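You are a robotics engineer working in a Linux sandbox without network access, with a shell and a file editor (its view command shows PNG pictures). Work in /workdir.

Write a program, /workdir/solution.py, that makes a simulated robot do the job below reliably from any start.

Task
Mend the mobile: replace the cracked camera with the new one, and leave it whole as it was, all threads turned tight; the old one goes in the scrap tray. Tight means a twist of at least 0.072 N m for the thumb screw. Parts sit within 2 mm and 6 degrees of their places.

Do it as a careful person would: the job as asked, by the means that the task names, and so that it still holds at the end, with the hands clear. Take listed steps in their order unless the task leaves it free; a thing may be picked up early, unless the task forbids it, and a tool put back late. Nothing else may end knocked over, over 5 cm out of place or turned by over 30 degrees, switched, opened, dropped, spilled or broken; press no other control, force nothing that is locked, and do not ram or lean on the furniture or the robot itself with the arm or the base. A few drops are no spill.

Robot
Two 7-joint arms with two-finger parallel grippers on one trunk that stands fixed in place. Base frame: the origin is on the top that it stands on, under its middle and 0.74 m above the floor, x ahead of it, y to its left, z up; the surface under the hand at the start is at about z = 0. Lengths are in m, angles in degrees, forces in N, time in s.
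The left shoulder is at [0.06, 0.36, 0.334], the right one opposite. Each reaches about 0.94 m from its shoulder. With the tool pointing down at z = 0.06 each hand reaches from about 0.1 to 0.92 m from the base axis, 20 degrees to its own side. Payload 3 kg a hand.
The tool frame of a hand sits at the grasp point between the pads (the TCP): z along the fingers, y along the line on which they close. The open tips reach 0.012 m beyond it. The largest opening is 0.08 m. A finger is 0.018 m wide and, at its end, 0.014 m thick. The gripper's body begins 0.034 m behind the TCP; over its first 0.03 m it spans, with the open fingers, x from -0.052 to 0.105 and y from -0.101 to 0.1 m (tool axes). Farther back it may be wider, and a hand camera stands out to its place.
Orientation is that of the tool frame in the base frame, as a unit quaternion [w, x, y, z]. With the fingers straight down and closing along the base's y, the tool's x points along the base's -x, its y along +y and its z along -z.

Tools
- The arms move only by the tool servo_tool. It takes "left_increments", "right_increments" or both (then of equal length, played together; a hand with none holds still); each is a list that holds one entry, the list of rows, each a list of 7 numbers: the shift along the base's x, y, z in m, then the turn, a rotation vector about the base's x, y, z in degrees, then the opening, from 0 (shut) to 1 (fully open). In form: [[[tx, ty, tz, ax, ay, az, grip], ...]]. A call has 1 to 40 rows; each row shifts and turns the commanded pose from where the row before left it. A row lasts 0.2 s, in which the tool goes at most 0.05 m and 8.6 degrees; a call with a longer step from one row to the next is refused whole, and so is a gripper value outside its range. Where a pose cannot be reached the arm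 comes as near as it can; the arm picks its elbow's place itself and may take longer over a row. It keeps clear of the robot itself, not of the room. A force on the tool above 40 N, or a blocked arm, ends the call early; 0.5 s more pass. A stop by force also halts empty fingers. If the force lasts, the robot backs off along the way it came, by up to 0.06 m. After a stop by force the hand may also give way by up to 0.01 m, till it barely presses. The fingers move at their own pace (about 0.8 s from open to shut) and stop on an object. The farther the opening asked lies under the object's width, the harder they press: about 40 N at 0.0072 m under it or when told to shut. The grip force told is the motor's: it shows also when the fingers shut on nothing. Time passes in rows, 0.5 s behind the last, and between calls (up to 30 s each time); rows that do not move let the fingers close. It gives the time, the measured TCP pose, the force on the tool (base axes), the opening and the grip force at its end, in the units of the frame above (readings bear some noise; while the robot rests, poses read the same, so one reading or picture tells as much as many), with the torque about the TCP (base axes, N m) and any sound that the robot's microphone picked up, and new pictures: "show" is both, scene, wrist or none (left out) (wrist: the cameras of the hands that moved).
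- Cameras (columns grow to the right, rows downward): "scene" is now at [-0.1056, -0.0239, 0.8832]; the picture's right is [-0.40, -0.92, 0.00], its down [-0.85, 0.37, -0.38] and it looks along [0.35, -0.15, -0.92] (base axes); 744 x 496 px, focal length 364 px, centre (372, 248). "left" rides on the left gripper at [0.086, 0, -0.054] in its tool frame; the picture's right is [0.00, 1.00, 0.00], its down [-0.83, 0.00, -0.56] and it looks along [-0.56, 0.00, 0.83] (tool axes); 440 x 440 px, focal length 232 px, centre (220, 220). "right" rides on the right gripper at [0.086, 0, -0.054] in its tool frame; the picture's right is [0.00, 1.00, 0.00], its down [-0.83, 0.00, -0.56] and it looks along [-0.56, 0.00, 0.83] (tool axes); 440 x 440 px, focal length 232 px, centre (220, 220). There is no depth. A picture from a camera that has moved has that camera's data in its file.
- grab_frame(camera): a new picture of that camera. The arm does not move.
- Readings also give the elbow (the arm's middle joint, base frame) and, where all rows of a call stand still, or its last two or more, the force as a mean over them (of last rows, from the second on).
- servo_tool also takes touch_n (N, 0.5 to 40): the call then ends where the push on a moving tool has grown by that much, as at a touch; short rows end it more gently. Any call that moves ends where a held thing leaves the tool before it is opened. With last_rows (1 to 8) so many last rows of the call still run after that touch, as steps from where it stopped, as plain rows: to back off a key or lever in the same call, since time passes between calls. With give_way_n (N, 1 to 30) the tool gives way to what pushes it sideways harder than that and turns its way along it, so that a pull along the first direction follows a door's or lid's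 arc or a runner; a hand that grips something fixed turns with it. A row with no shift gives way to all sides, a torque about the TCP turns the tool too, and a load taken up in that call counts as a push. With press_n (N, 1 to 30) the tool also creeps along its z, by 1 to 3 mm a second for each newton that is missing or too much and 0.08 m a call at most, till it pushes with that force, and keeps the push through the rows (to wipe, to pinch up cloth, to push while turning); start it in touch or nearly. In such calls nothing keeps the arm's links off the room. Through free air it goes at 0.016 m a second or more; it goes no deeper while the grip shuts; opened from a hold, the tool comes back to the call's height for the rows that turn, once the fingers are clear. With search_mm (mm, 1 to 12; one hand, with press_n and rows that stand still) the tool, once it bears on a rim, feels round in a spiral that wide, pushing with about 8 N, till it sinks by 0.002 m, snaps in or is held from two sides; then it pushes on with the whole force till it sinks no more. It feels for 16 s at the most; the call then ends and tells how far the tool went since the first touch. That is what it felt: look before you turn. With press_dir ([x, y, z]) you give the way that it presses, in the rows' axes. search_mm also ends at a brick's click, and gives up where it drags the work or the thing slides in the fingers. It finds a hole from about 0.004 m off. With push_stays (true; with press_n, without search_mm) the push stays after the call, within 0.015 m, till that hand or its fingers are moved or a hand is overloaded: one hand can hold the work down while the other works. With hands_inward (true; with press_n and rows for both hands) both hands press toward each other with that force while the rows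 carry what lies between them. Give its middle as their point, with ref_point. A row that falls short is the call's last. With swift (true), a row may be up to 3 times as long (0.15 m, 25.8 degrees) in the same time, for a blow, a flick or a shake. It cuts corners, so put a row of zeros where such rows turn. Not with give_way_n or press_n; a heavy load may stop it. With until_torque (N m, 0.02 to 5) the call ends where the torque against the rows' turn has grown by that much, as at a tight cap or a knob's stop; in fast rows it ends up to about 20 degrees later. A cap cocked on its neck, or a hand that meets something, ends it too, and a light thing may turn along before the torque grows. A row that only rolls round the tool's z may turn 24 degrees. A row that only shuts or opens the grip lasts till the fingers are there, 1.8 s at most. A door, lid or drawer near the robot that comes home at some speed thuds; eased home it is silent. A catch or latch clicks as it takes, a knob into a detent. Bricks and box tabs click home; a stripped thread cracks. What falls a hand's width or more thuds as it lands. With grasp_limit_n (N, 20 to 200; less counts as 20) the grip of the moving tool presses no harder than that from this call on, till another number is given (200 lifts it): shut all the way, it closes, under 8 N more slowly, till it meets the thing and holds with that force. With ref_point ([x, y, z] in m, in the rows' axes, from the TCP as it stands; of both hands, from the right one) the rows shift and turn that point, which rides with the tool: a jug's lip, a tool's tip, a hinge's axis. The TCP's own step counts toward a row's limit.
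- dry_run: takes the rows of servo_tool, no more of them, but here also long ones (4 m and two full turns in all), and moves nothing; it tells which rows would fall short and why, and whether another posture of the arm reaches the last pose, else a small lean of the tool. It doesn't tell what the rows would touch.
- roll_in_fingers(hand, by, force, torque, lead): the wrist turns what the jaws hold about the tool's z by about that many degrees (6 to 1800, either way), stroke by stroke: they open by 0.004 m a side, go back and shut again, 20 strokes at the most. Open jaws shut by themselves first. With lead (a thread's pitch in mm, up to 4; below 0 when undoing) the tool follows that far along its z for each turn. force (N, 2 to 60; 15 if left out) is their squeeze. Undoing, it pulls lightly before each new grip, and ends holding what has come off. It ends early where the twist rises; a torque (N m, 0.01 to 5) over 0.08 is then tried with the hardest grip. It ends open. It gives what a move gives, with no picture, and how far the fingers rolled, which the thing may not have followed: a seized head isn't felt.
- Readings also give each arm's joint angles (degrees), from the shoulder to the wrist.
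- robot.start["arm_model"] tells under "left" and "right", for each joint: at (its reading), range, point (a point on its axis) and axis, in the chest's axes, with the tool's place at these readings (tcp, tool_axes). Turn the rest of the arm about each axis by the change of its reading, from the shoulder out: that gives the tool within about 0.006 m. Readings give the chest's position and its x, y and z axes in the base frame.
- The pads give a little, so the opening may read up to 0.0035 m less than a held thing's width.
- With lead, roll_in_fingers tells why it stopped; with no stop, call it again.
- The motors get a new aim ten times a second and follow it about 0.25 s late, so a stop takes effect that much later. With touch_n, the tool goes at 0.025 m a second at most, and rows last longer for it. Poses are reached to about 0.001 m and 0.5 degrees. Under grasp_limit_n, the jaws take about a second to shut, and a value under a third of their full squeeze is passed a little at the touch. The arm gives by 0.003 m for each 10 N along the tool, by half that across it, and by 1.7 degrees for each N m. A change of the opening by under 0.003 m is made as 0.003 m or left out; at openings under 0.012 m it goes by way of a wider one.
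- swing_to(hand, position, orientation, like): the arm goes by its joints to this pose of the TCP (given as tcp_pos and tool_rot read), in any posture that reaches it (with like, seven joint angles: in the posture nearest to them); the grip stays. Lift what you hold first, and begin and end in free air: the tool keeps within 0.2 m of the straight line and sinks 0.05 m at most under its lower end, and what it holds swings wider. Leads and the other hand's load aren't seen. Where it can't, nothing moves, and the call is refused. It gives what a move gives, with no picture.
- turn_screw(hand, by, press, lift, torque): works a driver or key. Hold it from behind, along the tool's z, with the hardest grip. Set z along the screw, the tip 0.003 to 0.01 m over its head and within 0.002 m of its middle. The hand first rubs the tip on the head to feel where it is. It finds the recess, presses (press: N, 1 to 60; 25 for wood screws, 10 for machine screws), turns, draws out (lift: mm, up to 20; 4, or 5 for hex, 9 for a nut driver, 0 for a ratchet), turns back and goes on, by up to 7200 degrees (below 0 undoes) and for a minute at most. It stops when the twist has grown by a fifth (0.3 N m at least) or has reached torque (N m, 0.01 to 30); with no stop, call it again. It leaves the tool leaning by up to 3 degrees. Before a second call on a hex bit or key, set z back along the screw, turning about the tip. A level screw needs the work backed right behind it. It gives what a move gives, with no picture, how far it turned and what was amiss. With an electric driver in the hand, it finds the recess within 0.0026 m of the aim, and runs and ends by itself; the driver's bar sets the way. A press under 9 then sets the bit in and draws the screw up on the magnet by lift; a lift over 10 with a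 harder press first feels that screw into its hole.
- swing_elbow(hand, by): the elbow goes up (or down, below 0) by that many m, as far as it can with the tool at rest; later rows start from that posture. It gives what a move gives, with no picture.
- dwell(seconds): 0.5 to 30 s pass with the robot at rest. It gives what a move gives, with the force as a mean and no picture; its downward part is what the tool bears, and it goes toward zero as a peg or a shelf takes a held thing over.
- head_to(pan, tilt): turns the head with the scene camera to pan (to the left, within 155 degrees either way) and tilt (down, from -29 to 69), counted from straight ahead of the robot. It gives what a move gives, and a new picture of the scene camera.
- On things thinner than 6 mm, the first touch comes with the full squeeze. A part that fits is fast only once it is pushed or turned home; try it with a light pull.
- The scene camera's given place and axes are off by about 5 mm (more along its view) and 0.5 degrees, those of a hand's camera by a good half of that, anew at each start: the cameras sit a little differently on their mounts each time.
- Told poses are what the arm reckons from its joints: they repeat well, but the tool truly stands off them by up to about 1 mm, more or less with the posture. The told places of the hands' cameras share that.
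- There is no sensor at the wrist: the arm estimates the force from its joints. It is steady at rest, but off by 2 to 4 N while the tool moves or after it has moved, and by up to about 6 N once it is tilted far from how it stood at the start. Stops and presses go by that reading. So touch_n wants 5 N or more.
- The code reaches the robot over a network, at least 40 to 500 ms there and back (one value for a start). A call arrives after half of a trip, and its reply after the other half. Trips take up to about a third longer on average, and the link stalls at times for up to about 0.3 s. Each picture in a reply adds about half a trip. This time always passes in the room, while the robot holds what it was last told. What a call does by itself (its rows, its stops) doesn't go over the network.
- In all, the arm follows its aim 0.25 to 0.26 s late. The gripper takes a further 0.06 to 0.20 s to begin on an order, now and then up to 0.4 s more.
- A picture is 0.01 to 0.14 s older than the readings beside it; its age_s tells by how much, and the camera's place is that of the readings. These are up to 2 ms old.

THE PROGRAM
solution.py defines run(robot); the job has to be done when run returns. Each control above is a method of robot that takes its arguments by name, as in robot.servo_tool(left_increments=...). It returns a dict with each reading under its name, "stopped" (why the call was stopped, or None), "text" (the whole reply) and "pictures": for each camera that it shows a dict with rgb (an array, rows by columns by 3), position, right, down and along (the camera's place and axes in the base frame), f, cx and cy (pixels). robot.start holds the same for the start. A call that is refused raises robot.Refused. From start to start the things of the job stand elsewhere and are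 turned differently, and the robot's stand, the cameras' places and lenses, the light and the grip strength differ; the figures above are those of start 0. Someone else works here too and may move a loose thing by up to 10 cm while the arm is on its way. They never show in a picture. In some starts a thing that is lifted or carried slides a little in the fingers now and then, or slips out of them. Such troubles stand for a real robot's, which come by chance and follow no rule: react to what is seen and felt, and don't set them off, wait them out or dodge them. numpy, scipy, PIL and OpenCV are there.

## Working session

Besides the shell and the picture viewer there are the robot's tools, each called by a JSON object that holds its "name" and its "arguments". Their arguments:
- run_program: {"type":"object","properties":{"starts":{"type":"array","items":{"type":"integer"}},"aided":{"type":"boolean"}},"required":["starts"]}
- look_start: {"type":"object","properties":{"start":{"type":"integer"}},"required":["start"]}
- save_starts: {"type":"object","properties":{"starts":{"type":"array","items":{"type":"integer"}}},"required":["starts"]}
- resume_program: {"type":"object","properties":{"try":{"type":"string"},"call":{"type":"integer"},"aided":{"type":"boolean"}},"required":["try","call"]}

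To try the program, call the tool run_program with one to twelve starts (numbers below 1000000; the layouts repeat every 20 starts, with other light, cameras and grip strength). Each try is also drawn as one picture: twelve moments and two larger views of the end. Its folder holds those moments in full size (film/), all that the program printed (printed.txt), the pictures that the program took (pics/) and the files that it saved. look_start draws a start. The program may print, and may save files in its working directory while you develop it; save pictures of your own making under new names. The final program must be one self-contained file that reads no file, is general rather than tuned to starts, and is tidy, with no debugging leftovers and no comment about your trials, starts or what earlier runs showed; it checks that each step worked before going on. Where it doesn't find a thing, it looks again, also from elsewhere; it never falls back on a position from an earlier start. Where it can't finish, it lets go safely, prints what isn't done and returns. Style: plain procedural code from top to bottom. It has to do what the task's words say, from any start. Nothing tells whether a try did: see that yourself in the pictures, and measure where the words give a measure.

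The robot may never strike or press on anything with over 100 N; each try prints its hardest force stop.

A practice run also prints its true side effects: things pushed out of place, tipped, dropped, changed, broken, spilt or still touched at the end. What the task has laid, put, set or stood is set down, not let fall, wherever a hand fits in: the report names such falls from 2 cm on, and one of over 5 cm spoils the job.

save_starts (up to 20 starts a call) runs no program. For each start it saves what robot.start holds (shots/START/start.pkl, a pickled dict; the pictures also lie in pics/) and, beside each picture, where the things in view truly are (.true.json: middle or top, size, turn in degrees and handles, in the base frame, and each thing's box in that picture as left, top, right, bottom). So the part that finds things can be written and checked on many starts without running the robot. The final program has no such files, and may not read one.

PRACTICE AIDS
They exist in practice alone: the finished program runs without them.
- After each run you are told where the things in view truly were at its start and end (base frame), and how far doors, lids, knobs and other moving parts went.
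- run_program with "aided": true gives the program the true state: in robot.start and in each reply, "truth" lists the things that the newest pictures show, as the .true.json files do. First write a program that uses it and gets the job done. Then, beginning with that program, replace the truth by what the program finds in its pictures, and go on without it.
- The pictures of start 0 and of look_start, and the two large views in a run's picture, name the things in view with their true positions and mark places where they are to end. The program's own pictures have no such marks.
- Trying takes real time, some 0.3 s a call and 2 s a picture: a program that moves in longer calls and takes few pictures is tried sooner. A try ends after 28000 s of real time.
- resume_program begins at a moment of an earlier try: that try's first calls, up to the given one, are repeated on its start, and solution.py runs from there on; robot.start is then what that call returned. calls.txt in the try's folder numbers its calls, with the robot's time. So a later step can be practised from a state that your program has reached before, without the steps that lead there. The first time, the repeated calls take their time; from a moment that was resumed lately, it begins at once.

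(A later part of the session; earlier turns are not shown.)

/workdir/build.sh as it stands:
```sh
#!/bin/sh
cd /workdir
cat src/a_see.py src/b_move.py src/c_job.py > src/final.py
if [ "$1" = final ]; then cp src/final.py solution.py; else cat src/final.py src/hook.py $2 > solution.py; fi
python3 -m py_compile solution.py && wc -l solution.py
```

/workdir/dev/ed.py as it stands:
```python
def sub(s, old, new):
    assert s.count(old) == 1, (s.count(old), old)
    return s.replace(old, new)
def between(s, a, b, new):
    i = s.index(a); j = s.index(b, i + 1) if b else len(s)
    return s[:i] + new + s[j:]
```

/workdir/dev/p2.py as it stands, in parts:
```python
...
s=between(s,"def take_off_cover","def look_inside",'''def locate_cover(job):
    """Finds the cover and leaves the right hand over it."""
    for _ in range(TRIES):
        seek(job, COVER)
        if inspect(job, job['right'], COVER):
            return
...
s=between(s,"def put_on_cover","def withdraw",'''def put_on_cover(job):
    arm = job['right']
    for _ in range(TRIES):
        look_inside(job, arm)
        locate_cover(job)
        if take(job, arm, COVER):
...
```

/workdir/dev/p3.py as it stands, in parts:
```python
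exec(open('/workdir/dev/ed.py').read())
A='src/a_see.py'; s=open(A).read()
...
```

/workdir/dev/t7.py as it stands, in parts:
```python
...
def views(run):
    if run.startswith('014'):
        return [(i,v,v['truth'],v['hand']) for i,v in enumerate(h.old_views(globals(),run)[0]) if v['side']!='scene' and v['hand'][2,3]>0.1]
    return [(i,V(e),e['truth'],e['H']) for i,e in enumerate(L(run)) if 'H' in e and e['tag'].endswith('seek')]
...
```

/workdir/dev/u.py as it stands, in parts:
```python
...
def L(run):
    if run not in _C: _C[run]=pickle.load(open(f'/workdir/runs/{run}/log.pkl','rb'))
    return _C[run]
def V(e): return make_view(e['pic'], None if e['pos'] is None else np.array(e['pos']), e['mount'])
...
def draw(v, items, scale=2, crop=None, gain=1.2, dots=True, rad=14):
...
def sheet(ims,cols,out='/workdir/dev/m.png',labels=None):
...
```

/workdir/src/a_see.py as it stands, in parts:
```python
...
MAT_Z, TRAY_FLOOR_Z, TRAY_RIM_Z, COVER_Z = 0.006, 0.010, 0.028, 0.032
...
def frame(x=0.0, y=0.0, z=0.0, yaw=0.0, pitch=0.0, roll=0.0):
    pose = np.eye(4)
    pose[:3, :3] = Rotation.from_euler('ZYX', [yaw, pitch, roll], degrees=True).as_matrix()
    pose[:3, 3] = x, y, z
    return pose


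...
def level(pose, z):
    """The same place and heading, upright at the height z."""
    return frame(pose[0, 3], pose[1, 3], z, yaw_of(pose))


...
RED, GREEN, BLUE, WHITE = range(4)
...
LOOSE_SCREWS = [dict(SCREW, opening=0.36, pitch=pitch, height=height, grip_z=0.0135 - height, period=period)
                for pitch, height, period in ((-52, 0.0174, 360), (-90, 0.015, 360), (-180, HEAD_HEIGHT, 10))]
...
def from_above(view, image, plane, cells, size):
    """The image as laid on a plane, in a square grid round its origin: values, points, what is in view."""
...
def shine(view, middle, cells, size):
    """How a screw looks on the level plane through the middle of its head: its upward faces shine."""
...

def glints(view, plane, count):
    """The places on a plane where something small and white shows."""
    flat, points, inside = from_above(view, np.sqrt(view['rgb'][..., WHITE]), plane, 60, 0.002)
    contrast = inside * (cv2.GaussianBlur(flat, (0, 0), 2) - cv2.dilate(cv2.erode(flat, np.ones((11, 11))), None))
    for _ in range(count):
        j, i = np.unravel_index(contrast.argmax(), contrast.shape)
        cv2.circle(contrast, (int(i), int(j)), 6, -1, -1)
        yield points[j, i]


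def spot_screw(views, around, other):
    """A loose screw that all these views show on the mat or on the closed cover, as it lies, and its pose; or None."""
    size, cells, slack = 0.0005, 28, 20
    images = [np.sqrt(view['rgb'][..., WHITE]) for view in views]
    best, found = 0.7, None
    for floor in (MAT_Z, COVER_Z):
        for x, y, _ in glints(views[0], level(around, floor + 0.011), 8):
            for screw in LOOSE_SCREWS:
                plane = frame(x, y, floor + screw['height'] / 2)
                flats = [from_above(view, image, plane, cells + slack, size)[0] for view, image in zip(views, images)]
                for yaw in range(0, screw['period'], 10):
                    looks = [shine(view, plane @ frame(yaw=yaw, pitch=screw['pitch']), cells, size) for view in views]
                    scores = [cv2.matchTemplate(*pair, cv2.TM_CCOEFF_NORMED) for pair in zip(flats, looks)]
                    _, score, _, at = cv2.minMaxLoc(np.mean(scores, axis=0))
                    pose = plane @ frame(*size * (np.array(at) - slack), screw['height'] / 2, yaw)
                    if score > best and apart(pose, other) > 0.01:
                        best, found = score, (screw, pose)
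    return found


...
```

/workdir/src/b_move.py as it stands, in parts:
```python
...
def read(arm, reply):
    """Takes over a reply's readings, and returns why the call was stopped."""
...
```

```bash
cd /workdir && cat > dev/t22.py <<'E'
exec(open('/workdir/dev/u.py').read())
def detail(views, around, n=8):
    size, cells, slack = 0.0005, 28, 20
    images = [np.sqrt(view['rgb'][..., WHITE]) for view in views]
    rows=[]
    for floor in (MAT_Z, COVER_Z):
        for k,(x, y, _) in enumerate(glints(views[0], level(around, floor + 0.011), n)):
            res=[]
            for screw in LOOSE_SCREWS:
                plane = frame(x, y, floor + screw['height'] / 2)
                flats = [from_above(view, image, plane, cells + slack, size)[0] for view, image in zip(views, images)]
                b=(-1,)
                for yaw in range(0, screw['period'], 10):
                    looks = [shine(view, plane @ frame(yaw=yaw, pitch=screw['pitch']), cells, size) for view in views]
                    scores = [cv2.matchTemplate(*pair, cv2.TM_CCOEFF_NORMED) for pair in zip(flats, looks)]
                    _, score, _, at = cv2.minMaxLoc(np.mean(scores, axis=0))
                    if score>b[0]: b=(score,yaw,[round(float(s[at[1],at[0]]),2) for s in scores],np.round(1000*(np.array([x,y])+size*(np.array(at)-slack)),1))
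                res.append(b)
            print(floor,k,'%.0f %.0f'%(x*1000,y*1000),' | '.join('%.2f %3d %s %s'%r for r in res))
if __name__=='__main__':
    Lg=L('037_start7')
    for pair in ((42,44),(46,47)):
        print(pair); detail([V(Lg[i]) for i in pair],frame(0.295,0.035))
    sheet([draw(V(Lg[i]),[],scale=1) for i in (42,44,46,47)],4)
E
python3 dev/t22.py
```

```text
(42, 44)
0.006 0 395 113 0.56 100 [0.49, 0.63] [385.  106.5] | 0.61 340 [0.56, 0.67] [385. 103.] | 0.73   0 [0.63, 0.83] [385. 103.]
0.006 1 397 125 0.54  90 [0.54, 0.55] [387. 120.] | 0.42 330 [0.41, 0.43] [387. 120.] | 0.43   0 [0.39, 0.48] [387.  123.5]
0.006 2 385 101 0.59   0 [0.52, 0.66] [383.5  99. ] | 0.75  90 [0.68, 0.82] [384.   94.5] | 0.73   0 [0.63, 0.83] [385.5 102.5]
0.006 3 385 121 0.55  90 [0.55, 0.55] [386. 120.] | 0.52  10 [0.55, 0.48] [382. 119.] | 0.46   0 [0.33, 0.58] [385.5 111. ]
0.006 4 397 99 0.57   0 [0.48, 0.67] [387. 101.] | 0.70  80 [0.64, 0.76] [387.   94.5] | 0.71   0 [0.61, 0.81] [387. 102.]
0.006 5 327 -85 0.55 280 [0.36, 0.75] [325.5 -75. ] | 0.52 280 [0.39, 0.66] [325.5 -75. ] | 0.44   0 [0.25, 0.62] [325. -75.]
0.006 6 289 -67 0.45 160 [0.93, -0.02] [288.5 -69.5] | 0.40  70 [0.72, 0.07] [286.5 -71.5] | 0.39   0 [0.64, 0.14] [285.5 -68.5]
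0.006 7 293 51 0.45 110 [0.61, 0.29] [289.5  56. ] | 0.45  90 [0.84, 0.05] [292.   47.5] | 0.42   0 [0.71, 0.12] [291.5  53. ]
0.032 0 379 85 0.42 290 [0.53, 0.32] [382.5  87.5] | 0.48 200 [0.5, 0.46] [382.5  75. ] | 0.28   0 [0.33, 0.23] [382.5  90. ]
0.032 1 187 71 0.38  90 [0.63, 0.13] [186.5  75.5] | 0.34 190 [0.55, 0.12] [190.5  61.5] | 0.28   0 [0.48, 0.07] [187.5  63.5]
0.032 2 185 37 0.32  80 [0.51, 0.13] [187.5  35. ] | 0.30 190 [0.48, 0.12] [189.5  37. ] | 0.23   0 [0.37, 0.08] [186.5  27. ]
0.032 3 181 87 0.39  90 [0.64, 0.14] [186.5  77. ] | 0.31 170 [0.51, 0.12] [191.  77.] | 0.25   0 [0.42, 0.08] [186.  77.]
0.032 4 189 59 0.37  70 [0.61, 0.13] [190.   60.5] | 0.33 190 [0.54, 0.12] [190.5  62. ] | 0.28   0 [0.48, 0.07] [187.5  64. ]
0.032 5 377 69 0.39 200 [0.45, 0.33] [387.  76.] | 0.52 190 [0.56, 0.47] [383.  71.] | 0.30   0 [0.39, 0.21] [387.  71.]
0.032 6 293 -73 0.66 260 [0.84, 0.48] [294. -74.] | 0.66 350 [0.76, 0.56] [293.  -74.5] | 0.60   0 [0.87, 0.33] [294. -75.]
0.032 7 387 95 0.42 290 [0.52, 0.32] [382.  87.] | 0.43 190 [0.43, 0.44] [383.   85.5] | 0.27   0 [0.33, 0.22] [382.5  89.5]
(46, 47)
0.006 0 391 115 0.51  90 [0.49, 0.54] [384.5 120. ] | 0.53 340 [0.42, 0.63] [381. 105.] | 0.57   0 [0.59, 0.55] [384.5 105. ]
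0.006 1 393 103 0.46  90 [0.43, 0.5] [384.5 106. ] | 0.52  80 [0.46, 0.58] [383.   97.5] | 0.63   0 [0.57, 0.68] [384.  102.5]
0.006 2 379 113 0.51  90 [0.48, 0.53] [385.  120.5] | 0.61  10 [0.5, 0.73] [379. 103.] | 0.60   0 [0.57, 0.63] [384.5 103. ]
0.006 3 381 101 0.46  90 [0.43, 0.49] [384.5 106. ] | 0.62  20 [0.48, 0.75] [378.5 101. ] | 0.61   0 [0.56, 0.65] [384.5 103. ]
0.006 4 397 87 0.31 130 [0.36, 0.27] [407.   81.5] | 0.43  60 [0.32, 0.54] [387.  97.] | 0.27   0 [0.34, 0.2] [407.   85.5]
0.006 5 391 155 0.47  90 [0.51, 0.43] [384.5 149.5] | 0.46   0 [0.48, 0.43] [381.  150.5] | 0.45   0 [0.53, 0.37] [385. 154.]
0.006 6 395 -23 0.55 340 [0.72, 0.37] [385.  -22.5] | 0.47  80 [0.53, 0.41] [385. -22.] | 0.39   0 [0.44, 0.34] [385.  -21.5]
0.006 7 389 137 0.50  90 [0.48, 0.52] [385. 131.] | 0.53  20 [0.52, 0.54] [379. 134.] | 0.46   0 [0.52, 0.39] [385. 127.]
0.032 0 407 119 0.39 270 [0.39, 0.38] [398.5 110.5] | 0.43 340 [0.43, 0.44] [398.  112.5] | 0.25   0 [0.23, 0.27] [401.5 109. ]
0.032 1 403 107 0.41  60 [0.56, 0.26] [396.5 102. ] | 0.43 340 [0.43, 0.42] [398.  113.5] | 0.31   0 [0.34, 0.29] [400. 106.]
0.032 2 357 77 0.45 350 [0.49, 0.4] [367.   76.5] | 0.51  50 [0.43, 0.58] [359.5  70.5] | 0.39   0 [0.22, 0.55] [367.  74.]
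0.032 3 405 69 0.31 310 [0.4, 0.23] [415.  73.] | 0.42 320 [0.52, 0.33] [415.  79.] | 0.26   0 [0.42, 0.1] [415.   72.5]
0.032 4 345 99 0.56  80 [0.44, 0.67] [344.  93.] | 0.55 340 [0.45, 0.65] [342.  91.] | 0.46   0 [0.51, 0.41] [346.5 102.5]
0.032 5 405 37 0.28 300 [0.32, 0.25] [415.  45.] | 0.40  20 [0.24, 0.56] [415.  27.] | 0.26   0 [0.21, 0.3] [395.  47.]
0.032 6 405 55 0.29 300 [0.36, 0.23] [415.  65.] | 0.45   0 [0.32, 0.58] [399.5  53.5] | 0.32   0 [0.24, 0.41] [395.   52.5]
0.032 7 357 -11 0.52 310 [0.57, 0.47] [362.5 -19. ] | 0.50  30 [0.64, 0.37] [349. -14.] | 0.42   0 [0.51, 0.32] [355. -12.]
```

View /workdir/dev/m.png

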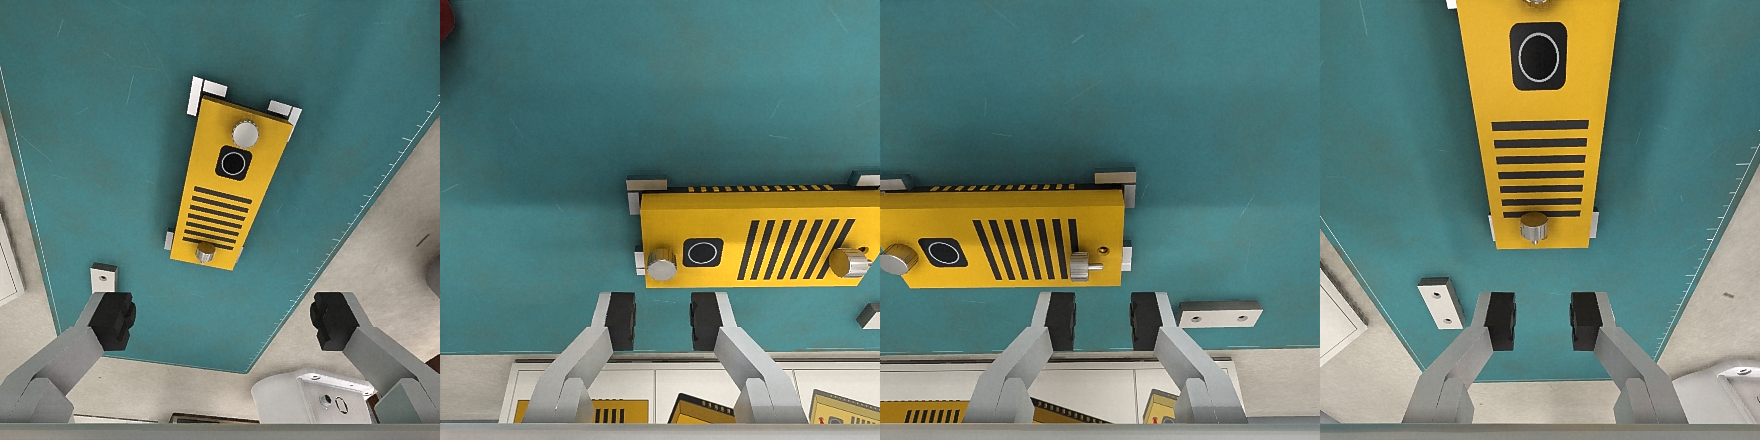

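```bash
cd /workdir && python3 - <<'E'
exec(open('dev/ed.py').read())
s=open('src/a_see.py').read()
s=between(s,'def glints(','def spot_screw','''def glints(view, plane, count):
    """The places on a plane where a small thing is much whiter than what lies round it."""
    flat, points, inside = from_above(view, np.uint8(255 * np.sqrt(view['rgb'][..., WHITE])), plane, 55, 0.002)
    white = np.float32(flat > 1.3 * cv2.medianBlur(flat, 21) + 8)
    contrast = inside * (cv2.GaussianBlur(white, (0, 0), 1.5) - cv2.GaussianBlur(white, (0, 0), 5))
    for _ in range(count):
        j, i = np.unravel_index(contrast.argmax(), contrast.shape)
        if contrast[j, i] > 0.2:
            yield points[j, i]
        cv2.circle(contrast, (int(i), int(j)), 6, -1, -1)


''')
s=sub(s,"floor + 0.011), 8):","floor + 0.011), 12):")
open('src/a_see.py','w').write(s)
E
./build.sh; sed -i 's/n=8/n=12/' dev/t22.py; python3 dev/t22.py
```

```text
1301 solution.py
(42, 44)
0.006 0 293 51 0.45 110 [0.61, 0.29] [289.5  56. ] | 0.45  90 [0.84, 0.05] [292.   47.5] | 0.42   0 [0.71, 0.12] [291.5  53. ]
0.006 1 329 37 0.28 200 [0.45, 0.11] [331.  35.] | 0.39  50 [0.41, 0.36] [325.5  47. ] | 0.30   0 [0.48, 0.13] [333.5  35.5]
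0.006 2 289 -67 0.45 160 [0.93, -0.02] [288.5 -69.5] | 0.40  70 [0.72, 0.07] [286.5 -71.5] | 0.39   0 [0.64, 0.14] [285.5 -68.5]
0.006 3 383 99 0.59   0 [0.51, 0.67] [384.   99.5] | 0.75  90 [0.67, 0.83] [384.   94.5] | 0.72   0 [0.63, 0.82] [385.5 102.5]
0.006 4 383 121 0.55  90 [0.55, 0.56] [386. 120.] | 0.52  10 [0.55, 0.49] [382. 119.] | 0.45   0 [0.33, 0.57] [385.5 111. ]
0.006 5 397 99 0.57   0 [0.48, 0.67] [387. 101.] | 0.70  80 [0.64, 0.76] [387.   94.5] | 0.71   0 [0.61, 0.81] [387. 102.]
0.006 6 395 125 0.55  90 [0.56, 0.55] [386.  119.5] | 0.47 340 [0.47, 0.48] [385.  119.5] | 0.44   0 [0.39, 0.49] [386.5 123.5]
0.006 7 311 27 0.17 270 [0.17, 0.18] [309.5  26. ] | 0.13 340 [0.15, 0.12] [308.5  24. ] | 0.10   0 [0.15, 0.05] [312.5  25. ]
0.006 8 329 -75 0.55 290 [0.36, 0.74] [325.5 -75. ] | 0.52 280 [0.36, 0.68] [325.5 -74.5] | 0.43   0 [0.22, 0.63] [324.5 -75. ]
0.006 9 331 49 0.45 150 [0.18, 0.73] [326.5  55. ] | 0.46  60 [0.29, 0.63] [325.5  49. ] | 0.33   0 [-0.01, 0.68] [328.  59.]
0.006 10 279 21 0.19 100 [0.16, 0.22] [282.5  29. ] | 0.22 350 [0.19, 0.25] [281.5  24. ] | 0.16   0 [0.1, 0.22] [285.  25.]
0.032 0 293 -75 0.66 260 [0.84, 0.48] [294. -74.] | 0.66 340 [0.74, 0.58] [293. -74.] | 0.60   0 [0.87, 0.33] [294. -75.]
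0.032 1 297 27 0.65 180 [0.64, 0.66] [297.5  27. ] | 0.85  90 [0.84, 0.87] [297.  23.] | 0.65   0 [0.62, 0.68] [298.   29.5]
0.032 2 327 19 0.37 320 [0.53, 0.22] [324.  18.] | 0.38  30 [0.65, 0.11] [325.5  17.5] | 0.31   0 [0.39, 0.22] [323.5  14.5]
0.032 3 389 109 0.56  90 [0.67, 0.46] [391. 116.] | 0.52 350 [0.55, 0.49] [388.5 113. ] | 0.42   0 [0.39, 0.44] [394. 119.]
0.032 4 393 121 0.58  90 [0.69, 0.48] [391. 116.] | 0.53 350 [0.56, 0.49] [388.5 113.5] | 0.46   0 [0.45, 0.48] [396. 128.]
0.032 5 385 67 0.37 190 [0.45, 0.3] [386.5  75. ] | 0.51 200 [0.55, 0.47] [382.5  72. ] | 0.36   0 [0.28, 0.43] [391.   70.5]
0.032 6 373 69 0.35 130 [0.52, 0.18] [382.  74.] | 0.52 200 [0.55, 0.49] [383.  72.] | 0.28   0 [0.49, 0.07] [383.   70.5]
0.032 7 397 133 0.57  90 [0.67, 0.47] [392. 123.] | 0.44  10 [0.49, 0.4] [389. 123.] | 0.46   0 [0.45, 0.47] [395.5 126.5]
0.032 8 373 85 0.42 290 [0.53, 0.31] [382.5  87.5] | 0.48 200 [0.5, 0.46] [383.  75.] | 0.27   0 [0.33, 0.22] [382.5  90. ]
0.032 9 385 89 0.42 290 [0.52, 0.32] [382.5  87.5] | 0.44 190 [0.43, 0.45] [383.  86.] | 0.28   0 [0.33, 0.23] [382.5  90. ]
0.032 10 287 1 0.15 270 [0.15, 0.14] [290.    4.5] | 0.15 350 [0.14, 0.15] [284.  -4.] | 0.10   0 [0.1, 0.1] [288.   -2.5]
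0.032 11 305 -31 0.22  90 [-0.0, 0.44] [315.  -39.5] | 0.31   0 [-0.03, 0.65] [315. -41.] | 0.16   0 [0.0, 0.31] [315. -40.]
(46, 47)
0.006 0 357 77 0.51 130 [0.66, 0.35] [364.   76.5] | 0.54  50 [0.69, 0.38] [360.5  75. ] | 0.42   0 [0.56, 0.28] [362.5  79. ]
0.006 1 321 51 0.33 150 [0.58, 0.08] [327.   49.5] | 0.33  60 [0.49, 0.18] [326.   47.5] | 0.26   0 [0.34, 0.19] [311.   46.5]
0.006 2 329 17 0.35 330 [0.7, -0.01] [328.5  16.5] | 0.36  80 [0.78, -0.05] [325.5  18.5] | 0.29   0 [0.6, -0.02] [327.  18.]
0.006 3 353 -11 0.45 300 [0.67, 0.22] [363. -17.] | 0.53  10 [0.74, 0.32] [347.  -11.5] | 0.36   0 [0.53, 0.18] [363.  -15.5]
0.006 4 257 -75 0.29 210 [0.5, 0.07] [253.5 -79. ] | 0.39 190 [0.56, 0.21] [257.5 -77.5] | 0.23   0 [0.34, 0.12] [254. -76.]
0.006 5 387 85 0.24 310 [0.37, 0.11] [397.   81.5] | 0.43  70 [0.17, 0.7] [383.  95.] | 0.12   0 [0.38, -0.13] [377.   80.5]
0.006 6 365 -15 0.49 300 [0.67, 0.32] [366.5 -18.5] | 0.51  20 [0.62, 0.4] [364.5 -18.5] | 0.41   0 [0.48, 0.34] [367. -17.]
0.006 7 371 81 0.52 130 [0.7, 0.33] [364.   76.5] | 0.55  50 [0.69, 0.41] [361.   74.5] | 0.43   0 [0.59, 0.27] [362.5  79. ]
0.006 8 377 -19 0.56 340 [0.74, 0.37] [381. -21.] | 0.53  70 [0.56, 0.5] [382.5 -22.5] | 0.42   0 [0.49, 0.36] [367.  -16.5]
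0.006 9 393 -25 0.56 340 [0.75, 0.37] [383. -22.] | 0.52  70 [0.56, 0.47] [383.  -22.5] | 0.41   0 [0.45, 0.37] [383.5 -21.5]
0.006 10 259 39 0.44 260 [0.34, 0.54] [260.5  48. ] | 0.42  70 [0.3, 0.53] [256.5  36.5] | 0.32   0 [0.21, 0.43] [257.5  47.5]
0.006 11 379 109 0.49  90 [0.48, 0.51] [384.5 119. ] | 0.62  20 [0.48, 0.76] [378.5 101. ] | 0.61   0 [0.56, 0.66] [384.5 102.5]
0.032 0 289 -75 0.54 260 [0.71, 0.36] [290.5 -77. ] | 0.54 260 [0.71, 0.38] [292.5 -71. ] | 0.59   0 [0.79, 0.38] [292.5 -75. ]
0.032 1 297 23 0.66 350 [0.63, 0.7] [300.  24.] | 0.89  90 [0.87, 0.92] [300.   22.5] | 0.64   0 [0.53, 0.75] [300.5  26.5]
0.032 2 355 -11 0.52 310 [0.57, 0.47] [362.5 -19. ] | 0.50  30 [0.63, 0.37] [349.5 -14. ] | 0.41   0 [0.51, 0.31] [355. -12.]
0.032 3 323 -1 0.37 100 [0.7, 0.04] [325.5  -4.5] | 0.43  20 [0.75, 0.11] [322.   -4.5] | 0.28   0 [0.52, 0.05] [324.5  -4.5]
0.032 4 385 15 0.36 140 [0.23, 0.5] [385.   24.5] | 0.43  50 [0.43, 0.43] [384.   23.5] | 0.38   0 [0.49, 0.27] [391.  25.]
0.032 5 325 69 0.45 140 [0.63, 0.27] [335.  69.] | 0.46  70 [0.6, 0.32] [335.  69.] | 0.31   0 [0.26, 0.35] [329.5  65. ]
0.032 6 295 47 0.44  40 [0.52, 0.36] [295.  53.] | 0.46  80 [0.68, 0.24] [293.5  48. ] | 0.38   0 [0.54, 0.21] [295.5  51. ]
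0.032 7 335 -5 0.38 100 [0.72, 0.05] [326.  -5.] | 0.43  20 [0.72, 0.14] [325.   -5.5] | 0.30   0 [0.52, 0.08] [325.   -4.5]
0.032 8 351 75 0.49  70 [0.47, 0.5] [341.   77.5] | 0.53 100 [0.55, 0.5] [341.  73.] | 0.32   0 [0.24, 0.39] [343.   79.5]
0.032 9 349 125 0.52 100 [0.45, 0.59] [348. 121.] | 0.47  10 [0.35, 0.59] [346. 115.] | 0.40   0 [0.37, 0.43] [349. 115.]
0.032 10 385 43 0.32  50 [0.34, 0.3] [384.   51.5] | 0.43  10 [0.54, 0.32] [382.  46.] | 0.42   0 [0.49, 0.35] [390.   49.5]
0.032 11 343 99 0.56  80 [0.45, 0.67] [344.  93.] | 0.55 340 [0.45, 0.65] [342.5  91.5] | 0.46   0 [0.5, 0.41] [344.5  91. ]
```

```bash
cd /workdir && wc -l src/*.py && cat src/a_see.py
```

```text
   417 src/a_see.py
   350 src/b_move.py
   451 src/c_job.py
  1218 src/final.py
    83 src/hook.py
  2519 total
"""Mends the mobile: swaps its cracked camera for the new one and screws it shut again.

Poses are 4 x 4 matrices in the base frame. A thing's pose lies in the middle of its top, with x
along its length. A hand's pose lies at the TCP, with z up the fingers, y along the line on which
they close and the camera on the side of -x.
"""
import cv2
import numpy as np
from scipy.ndimage import map_coordinates
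from scipy.optimize import least_squares
from scipy.spatial.transform import Rotation

# Heights and sizes in m. Places on the mobile count from the middle of the closed cover's top.
MAT_Z, TRAY_FLOOR_Z, TRAY_RIM_Z, COVER_Z = 0.006, 0.010, 0.028, 0.032
SCREW_X, HEAD_HEIGHT, SCREW_LENGTH, THREAD_LENGTH, PITCH = 0.0555, 0.009, 0.017, 0.004, 0.0007
HOLES = [[-SCREW_X, 0, 0], [SCREW_X, 0, 0]]
POCKET_X, POCKET_Z, BATTERY_X, BATTERY_Z = 0.033, -0.004, -0.018, -0.005
CARRY_Z = 0.040     # underside of a carried thing
HANGING_Z = 0.008   # lift of the cover at which its screws hang just clear of their threads
TRAVEL_Z = 0.075    # TCP of an empty hand on its way
SEARCH_Z = 0.13     # TCP of a hand that looks for a thing
SWING_Z = 0.22      # TCP where an arm swings in or out
TWIST = 0.12        # N m to which a thumb screw is turned; it is tight from 0.072 on
TRIES = 5

FINGER_TIP, FINGER_WIDTH = 0.012, 0.018
TCP_IN_CAMERA = np.array([0.0, 0.0404, 0.0939])
TOOL_TO_HAND = np.diag([-1.0, 1.0, -1.0])
HAND_OUTLINE = [(x, side * y, 0.034) for x, y in ((0.052, 0.02), (0.03, 0.1), (-0.03, 0.1), (-0.125, 0.04))
                for side in (-1, 1)]
ROBOT_COLUMNS = [((0.01, 0.0), 0.06), ((0.06, 0.36), 0.1), ((0.06, -0.36), 0.1)]


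class Unfinished(Exception):
    """The job cannot go on."""


# ---------------------------------------------------------------- geometry

def frame(x=0.0, y=0.0, z=0.0, yaw=0.0, pitch=0.0, roll=0.0):
    pose = np.eye(4)
    pose[:3, :3] = Rotation.from_euler('ZYX', [yaw, pitch, roll], degrees=True).as_matrix()
    pose[:3, 3] = x, y, z
    return pose


def placed(pose, points):
    return np.asarray(points) @ pose[:3, :3].T + pose[:3, 3]


def yaw_of(pose):
    return np.degrees(np.arctan2(pose[1, 0], pose[0, 0]))


def tilt_of(pose):
    return np.degrees(np.arccos(min(1.0, pose[2, 2])))


def level(pose, z):
    """The same place and heading, upright at the height z."""
    return frame(pose[0, 3], pose[1, 3], z, yaw_of(pose))


def raised(pose, by):
    return frame(z=by) @ pose


def wrapped(angle):
    return (angle + 180) % 360 - 180


def apart(a, b):
    """The distance of two poses, seen from above."""
    return np.linalg.norm(a[:2, 3] - b[:2, 3])


def close_to(a, b, distance, angle):
    turn = Rotation.from_matrix(a[:3, :3].T @ b[:3, :3])
    return np.linalg.norm(a[:3, 3] - b[:3, 3]) <= distance and np.degrees(turn.magnitude()) <= angle


def halfway(start, goal):
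    step = np.linalg.inv(start) @ goal
    step[:3, :3] = Rotation.from_rotvec(Rotation.from_matrix(step[:3, :3]).as_rotvec() / 2).as_matrix()
    step[:3, 3] /= 2
    return start @ step


def turned_like(pose, model, period):
    """Of the poses that a symmetry makes alike, the one that heads most nearly as the model does."""
    return pose @ frame(yaw=period * round((yaw_of(model) - yaw_of(pose)) / period))


# ---------------------------------------------------------------- things
# A thing is known by its edge points (x, y, z, and the way to the brighter side in x and y), the
# colour channel that shows them, the share of them that has to be seen, the turn after which it
# looks the same, and the ways it can lie. A camera is also known by the face that it turns up.

def box_edges(x, half_x, half_y, z=0.0, step=0.003, corner=0.001, bright=1):
    rows = []
    for side in (-1, 1):
        for t in np.linspace(corner - half_y, half_y - corner, round(2 * half_y / step)):
            rows.append([x + side * half_x, t, z, -side * bright, 0])
        for t in np.linspace(corner - half_x, half_x - corner, round(2 * half_x / step)):
            rows.append([x + t, side * half_y, z, 0, -side * bright])
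    return np.array(rows)


def disc_edges(radius, count):
    angles = np.arange(count) * 2 * np.pi / count
    outward = np.c_[np.cos(angles), np.sin(angles)]
    return np.c_[radius * outward, np.zeros(count), -outward]


def cylinder(radius, low, high, step=0.0004):
    """Points on a cylinder round the z axis, with their normals."""
    rows = []
    for angle in np.arange(0, 2 * np.pi, step / radius):
        x, y = np.cos(angle), np.sin(angle)
        rows += [[radius * x, radius * y, z, x, y, 0] for z in np.arange(low, high, step)]
        rows += [[r * x, r * y, z, 0, 0, up] for r in np.arange(0, radius, step) for z, up in ((low, -1), (high, 1))]
    return np.array(rows)


RED, GREEN, BLUE, WHITE = range(4)
FLAT, ANY_WAY = ('x', 'y', 'yaw'), ('x', 'y', 'z', 'yaw', 'pitch', 'roll')
COVER = dict(
    name='cover', channel=RED, share=0.62, period=360, free=ANY_WAY,
    width=0.058, height=0.017, opening=1.0, grip_z=-0.001, hover=0.05,
    edges=np.vstack([box_edges(0, 0.066, 0.029, step=0.004, corner=0.003),
                     box_edges(POCKET_X, 0.011, 0.011, corner=0.004, bright=-1)]
                    + [box_edges(0.008 * k - 0.04, 0.002, 0.022, step=0.006, corner=0.002, bright=-1)
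                       for k in range(7)]))
POSTS = dict(
    name='screw posts', channel=RED,
    edges=np.vstack([box_edges(side * SCREW_X, 0.0052, 0.0052, z=-0.003, step=0.0012) for side in (-1, 1)]))
OPEN_MOBILE = dict(
    name='open mobile', channel=RED, share=0.65, period=360, free=FLAT,
    edges=np.vstack([POSTS['edges'], box_edges(BATTERY_X, 0.027, 0.019, z=BATTERY_Z, step=0.004, corner=0.002)]))
NEW_CAMERA = dict(
    name='new camera', face='lens', channel=WHITE, share=0.5, period=90, free=ANY_WAY,
    width=0.018, height=0.013, opening=0.36, grip_z=0.0035, hover=0.035,
    edges=np.vstack([box_edges(0, 0.0089, 0.0089, z=-0.0008, step=0.0025, corner=0.002),
                     box_edges(0, 0.00785, 0.00785, step=0.0025, corner=0.0015, bright=-1)]))
OLD_CAMERA = dict(NEW_CAMERA, name='cracked camera', face='cracks', share=0.62)
ON_ITS_SIDE = dict(face='metal', share=0.85, period=180, height=0.018, edges=box_edges(0, 0.0065, 0.009, step=0.0015))
UPSIDE_DOWN = dict(face='metal', share=0.85, edges=box_edges(0, 0.009, 0.009, step=0.0015))
SCREW = dict(
    name='thumb screw', channel=BLUE, period=1, free=('y', 'z'),
    width=0.015, opening=0.3, hover=0.035, edges=disc_edges(0.0073, 32))
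SCREW_SURFACE = np.vstack([cylinder(0.0074, -0.0045, 0.0045), cylinder(0.0015, -0.0125, -0.0045)])
# A loose screw rests on its tip and rim, on its rim, or on its head. Its x points the way of its tip.
LOOSE_SCREWS = [dict(SCREW, opening=0.36, pitch=pitch, height=height, grip_z=0.0135 - height, period=period)
                for pitch, height, period in ((-52, 0.0174, 360), (-90, 0.015, 360), (-180, HEAD_HEIGHT, 10))]
TRAY = dict(name='scrap tray', length=0.100, width=0.074)


# ---------------------------------------------------------------- seeing

def make_view(picture, tcp=None, mount=np.zeros(6)):
    """A picture in linear light with its share of white, and its camera. Mount corrects the camera's told pose."""
    axes = np.array([picture['right'], picture['down'], picture['along']]).T
    eye = np.array(picture['position']) if tcp is None else tcp - axes @ TCP_IN_CAMERA
    rgb = (np.asarray(picture['rgb'], np.float32) / 255) ** 2.2
    return dict(rgb=np.dstack([rgb, rgb.min(-1)]), axes=axes, eye=eye, mount=mount,
                f=picture['f'], centre=np.array([picture['cx'], picture['cy']]) - 0.5)


def project(view, points):
    eye = view['eye'] + view['axes'] @ view['mount'][:3]
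    ahead = (points - eye) @ view['axes'] @ Rotation.from_rotvec(view['mount'][3:]).as_matrix()
    return view['centre'] + view['f'] * ahead[..., :2] / np.maximum(ahead[..., 2:], 1e-3)


def from_above(view, image, plane, cells, size):
    """The image as laid on a plane, in a square grid round its origin: values, points, what is in view."""
    x, y = np.meshgrid(*[size * np.arange(-cells, cells + 1)] * 2)
    points = placed(plane, np.dstack([x, y, np.zeros_like(x)]))
    pixels = np.clip(project(view, points), -9, 9999).astype(np.float32)
    inside = ((pixels > 0) & (pixels < np.array(image.shape[1::-1]) - 1)).all(-1)
    return cv2.remap(image, pixels, None, cv2.INTER_LINEAR, borderMode=cv2.BORDER_REPLICATE), points, inside


def scan(view, thing, plane, reach, turn=180, size=0.001, count=1):
    """The best matches of a thing on a plane, within reach of its origin and turn of its x axis."""
    edges = thing['edges']
    radius = int(np.hypot(edges[:, 0], edges[:, 1]).max() / size) + 2
    cells = int(reach / size)
    image = np.log(view['rgb'][..., thing['channel']] + 0.005) / 2
    flat, _, inside = from_above(view, image, plane @ frame(z=edges[:, 2].mean()), cells + radius, size)
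    flat = cv2.GaussianBlur(flat, (0, 0), 0.8)
    rise_x, rise_y = cv2.Sobel(flat, cv2.CV_32F, 1, 0) / 8, cv2.Sobel(flat, cv2.CV_32F, 0, 1) / 8
    weight = (inside / (np.hypot(rise_x, rise_y) + 0.04) / len(edges)).astype(np.float32)
    rise_x, rise_y = rise_x * weight, rise_y * weight
    span = 2 * cells + 1
    best, best_yaw = np.full((span, span), -1, np.float32), np.zeros((span, span))
    step = np.degrees(1.5 / radius)
    steps = int(min(turn, thing['period'] / 2) / step + 0.5)
    for yaw in step * np.arange(-steps, steps + 1):
        turned = frame(yaw=yaw)[:2, :2].T
        score = np.zeros_like(best)
        for (i, j), (a, b) in zip(np.round(edges[:, :2] @ turned / size).astype(int) + radius,
                                  np.float32(edges[:, 3:] @ turned)):
            score += a * rise_x[j:j + span, i:i + span] + b * rise_y[j:j + span, i:i + span]
        best_yaw[score > best] = yaw
        best = np.maximum(best, score)
    matches = []
    for _ in range(count):
        j, i = np.unravel_index(best.argmax(), best.shape)
        matches.append((float(best[j, i]), plane @ frame((i - cells) * size, (j - cells) * size, 0, best_yaw[j, i])))
        cv2.circle(best, (int(i), int(j)), radius // 2, -1, -1)
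    return matches


def find_edges(view, thing, pose, reach):
    """Where a thing's edges show within reach pixels of where the pose puts them: points, pixels, normals."""
    image, edges = view['rgb'][..., thing['channel']], thing['edges']
    brighter = 1e-4 * np.c_[edges[:, 3:], np.zeros(len(edges))]
    pixels = project(view, placed(pose, edges[:, :3]))
    across = project(view, placed(pose, edges[:, :3] + brighter)) - pixels
    along = project(view, placed(pose, edges[:, :3] + np.cross([0, 0, 1], brighter))) - pixels
    along /= np.linalg.norm(along, axis=1, keepdims=True) + 1e-12
    normals = along[:, ::-1] * [1, -1]
    normals *= np.sign((normals * across).sum(1, keepdims=True))
    offsets = np.arange(-reach - 1, reach + 1.01, 0.5)
    samples = (pixels[:, None, None] + offsets[:, None, None] * normals[:, None, None]
               + np.array([[-0.8], [0], [0.8]]) * along[:, None, None])
    profile = map_coordinates(image, [samples[..., 1], samples[..., 0]], order=1, mode='nearest').mean(2)
    rise = (profile[:, 3:-1] + profile[:, 4:] - profile[:, :-4] - profile[:, 1:-3]) / 2
    before, here, after, offsets = rise[:, :-2], rise[:, 1:-1], rise[:, 2:], offsets[3:-3]
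    peaks = (here >= before) & (here > after) & (here > 0.002 + 0.1 * profile[:, 3:-3])
    chosen = np.argmax(peaks * np.sqrt(abs(here)) * np.exp(-0.5 * (offsets / reach) ** 2), axis=1)
    at = np.arange(len(edges)), chosen
    shifts = offsets[chosen] + 0.25 * (before - after)[at] / np.minimum((before - 2 * here + after)[at], -1e-9)
    seen = peaks[at] & ((pixels > 2) & (pixels < np.array(image.shape[::-1]) - 3)).all(1)
    return edges[seen, :3], (pixels + shifts[:, None] * normals)[seen], normals[seen]


def misfit(view, pose, found):
    points, pixels, normals = found
    return ((project(view, placed(pose, points)) - pixels) * normals).sum(1)


def fit(view, thing, pose, free):
    """Moves a pose till the thing's edges lie on the picture's. Returns it and the share of edges that do."""
    units = np.array([0.001 if len(name) == 1 else 1.0 for name in free])

    def moved(change):
        return pose @ frame(**dict(zip(free, change * units)))

    for reach in (4, 3, 2, 1.5):
        found = find_edges(view, thing, pose, reach)
        pose = moved(least_squares(lambda change: np.r_[misfit(view, moved(change), found), 0.05 * change],
                                   np.zeros(len(free)), loss='cauchy', f_scale=reach / 4).x)
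    return pose, (abs(misfit(view, pose, found)) < 0.8).sum() / len(thing['edges'])


def match(view, thing, guesses, share=None):
    """The thing's pose if the picture shows it near one of these poses, else None."""
    starts = sorted((scan(view, thing, guess, 0.015, 8)[0] for guess in guesses), key=lambda start: -start[0])
    fits = [fit(view, thing, pose, thing['free']) for _, pose in starts[:4]]
    for pose, seen in sorted(fits, key=lambda result: -result[1]):
        if seen >= (share or thing['share']) and shows_face(view, thing, pose):
            return pose
    return None


def round_about(pose):
    """Guesses for a thing that may lie higher, lower or more aslant than this."""
    leans = [(0, 0)] + [lean for side in (-1, 1) for lean in ((7 * side, 0), (14 * side, 0), (0, 18 * side))]
    return [pose @ frame(z=z, pitch=pitch, roll=roll) for z in (0, -0.007, 0.007) for pitch, roll in leans]


def is_yellow(rgb):
    return (rgb[..., RED] > 4 * rgb[..., BLUE] + 0.02) & (rgb[..., GREEN] > 0.3 * rgb[..., RED])


def is_red(rgb):
    return rgb[..., RED] > 4 * np.maximum(rgb[..., GREEN], rgb[..., BLUE]) + 0.005


def is_teal(rgb):
    return np.minimum(rgb[..., GREEN], rgb[..., BLUE]) > 1.35 * rgb[..., RED] + 0.002


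def patches(view, has_colour, plane, least_area):
    """Patches of a colour on a plane, the nearest to its origin first: pose, length and width of each."""
    size = 0.002
    rgb, points, inside = from_above(view, view['rgb'], plane, 220, size)
    mask = cv2.morphologyEx(np.uint8(inside & has_colour(rgb)), cv2.MORPH_CLOSE, np.ones((5, 5), np.uint8))
    count, labels, stats, _ = cv2.connectedComponentsWithStats(mask)
    found = []
    for label in range(1, count):
        if stats[label, cv2.CC_STAT_AREA] * size ** 2 >= least_area:
            (x, y), (a, b), yaw = cv2.minAreaRect(np.float32(1000 * points[labels == label][:, :2]))
            pose = frame(x / 1000, y / 1000, plane[2, 3], yaw + 90 * (b > a))
            found.append((pose, max(a, b) / 1000, min(a, b) / 1000))
    return sorted(found, key=lambda patch: apart(patch[0], plane))


def spot(view, thing, around):
    """The pose of a thing anywhere in a picture, or None."""
    if thing is TRAY:
        for pose, length, width in patches(view, is_red, level(around, 0.024), 0.003):
            if -0.008 < length - TRAY['length'] < 0.03 and -0.008 < width - TRAY['width'] < 0.03:
                return level(pose, TRAY_FLOOR_Z)
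    elif thing is COVER:
        for pose, _, _ in patches(view, is_yellow, level(around, 0.028), 0.002)[:3]:
            pose = match(view, COVER, round_about(pose) + round_about(pose @ frame(yaw=180)), share=0.75)
            if pose is not None and 0.01 < pose[2, 3] < 0.055 and tilt_of(pose) < 35:
                return pose
    else:
        planes = [level(around, MAT_Z + thing['height'] + z) for z in (0, 0.012)]
        reach = 0.08 if thing['face'] == 'metal' else 0.16
        starts = [start for plane in planes for start in scan(view, thing, plane, reach, count=8)]
        for _, pose in sorted(starts, key=lambda start: -start[0]):
            pose, seen = fit(view, thing, fit(view, thing, pose, FLAT + ('z',))[0], ANY_WAY)
            if seen >= thing['share'] and shows_face(view, thing, pose) and 0 < pose[2, 3] < 0.052:
                return pose
    return None


def shine(view, middle, cells, size):
    """How a screw looks on the level plane through the middle of its head: its upward faces shine."""
    points, normals = SCREW_SURFACE[:, :3] @ middle[:3, :3].T, SCREW_SURFACE[:, 3:] @ middle[:3, :3].T
    ray = view['eye'] - middle[:3, 3]
    front = np.flatnonzero(normals @ ray > 0)
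    front = front[np.argsort(points[front] @ ray)]
    i, j = np.round((points[front, :2] - points[front, 2:] * ray[:2] / ray[2]) / size).astype(int).clip(-cells, cells).T
    image = np.zeros((2 * cells + 1, 2 * cells + 1), np.float32)
    image[j + cells, i + cells] = np.clip(2 * normals[front, 2], 0, 1)
    return cv2.GaussianBlur(image, (0, 0), 1)


def glints(view, plane, count):
    """The places on a plane where a small thing is much whiter than what lies round it."""
    flat, points, inside = from_above(view, np.uint8(255 * np.sqrt(view['rgb'][..., WHITE])), plane, 55, 0.002)
    white = np.float32(flat > 1.3 * cv2.medianBlur(flat, 21) + 8)
    contrast = inside * (cv2.GaussianBlur(white, (0, 0), 1.5) - cv2.GaussianBlur(white, (0, 0), 5))
    for _ in range(count):
        j, i = np.unravel_index(contrast.argmax(), contrast.shape)
        if contrast[j, i] > 0.2:
            yield points[j, i]
        cv2.circle(contrast, (int(i), int(j)), 6, -1, -1)


def spot_screw(views, around, other):
    """A loose screw that all these views show on the mat or on the closed cover, as it lies, and its pose; or None."""
    size, cells, slack = 0.0005, 28, 20
    images = [np.sqrt(view['rgb'][..., WHITE]) for view in views]
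    best, found = 0.7, None
    for floor in (MAT_Z, COVER_Z):
        for x, y, _ in glints(views[0], level(around, floor + 0.011), 12):
            for screw in LOOSE_SCREWS:
                plane = frame(x, y, floor + screw['height'] / 2)
                flats = [from_above(view, image, plane, cells + slack, size)[0] for view, image in zip(views, images)]
                for yaw in range(0, screw['period'], 10):
                    looks = [shine(view, plane @ frame(yaw=yaw, pitch=screw['pitch']), cells, size) for view in views]
                    scores = [cv2.matchTemplate(*pair, cv2.TM_CCOEFF_NORMED) for pair in zip(flats, looks)]
                    _, score, _, at = cv2.minMaxLoc(np.mean(scores, axis=0))
                    pose = plane @ frame(*size * (np.array(at) - slack), screw['height'] / 2, yaw)
                    if score > best and apart(pose, other) > 0.01:
                        best, found = score, (screw, pose)
    return found


def colours(view, pose, points):
    x, y = project(view, placed(pose, points)).T
    return np.array([map_coordinates(image, [y, x], order=1) for image in view['rgb'].transpose(2, 0, 1)]).T


def shows_tray(view, tray, hand):
    """Whether the tray's rim is still there, on the side where the fingers do not hide it."""
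    top, rim = level(tray, TRAY_RIM_Z), box_edges(0, TRAY['length'] / 2, TRAY['width'] / 2, corner=0.012)
    rim = rim[placed(np.linalg.inv(hand) @ top, rim[:, :3])[:, 0] < -0.01]
    inward = np.c_[rim[:, 3:], np.zeros(len(rim))]
    return (is_red(colours(view, top, rim[:, :3] + 0.009 * inward)).mean() > 0.8
            and is_red(colours(view, top, rim[:, :3] - 0.014 * inward)).mean() < 0.2)


def shows_face(view, thing, pose):
    """Whether a camera's face there is the right one: a blue lens, white cracks that meet on it, or bare metal."""
    if 'face' not in thing:
        return True
    if thing['face'] == 'metal':
        outline = thing['edges'][:, :3]
        inside = colours(view, pose, np.vstack([0.2 * outline, 0.5 * outline, 0.8 * outline]))[:, WHITE]
        outside = colours(view, pose, 1.3 * outline)[:, WHITE]
        return inside.min() > max(0.1, 0.45 * inside.max(), 1.3 * np.percentile(outside, 75))
    ring = disc_edges(0.001, 24)[:, :3]
    glass = colours(view, pose, np.vstack([5.2 * ring, 6 * ring])).mean(0)
    lens = colours(view, pose, np.vstack([ring, 1.8 * ring, 2.6 * ring])).mean(0) - glass
    if thing['face'] == 'lens':
        return lens[BLUE] > max(2.2 * lens[GREEN], 0.2 * glass[BLUE] + 0.01)
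    return lens[WHITE] > max(0.5 * lens[GREEN], 0.6 * glass[WHITE] + 0.01)


def calibrate(views, cover):
    """The camera's mount and the cover's pose that agree with all these views of the closed cover, or None."""
    found = []
    for view in views:
        pose = match(view, COVER, [raised(cover, z) for z in (-0.006, 0, 0.006)], share=0.75)
        if pose is None:
            return None
        found.append(find_edges(view, COVER, pose, 1.5))

    def unpacked(values):
        return (np.r_[values[:3] / 1000, np.radians(values[3:6])],
                level(cover, COVER_Z) @ frame(values[6] / 1000, values[7] / 1000, 0, values[8]))

    def misfits(values):
        mount, pose = unpacked(values)
        return np.concatenate([misfit(dict(view, mount=mount), pose, edges) for view, edges in zip(views, found)]
                              + [2 * values[3:6]])

    result = least_squares(misfits, np.zeros(9), loss='soft_l1', f_scale=0.5)
    return unpacked(result.x) if np.median(abs(result.fun)) < 0.6 else None
```

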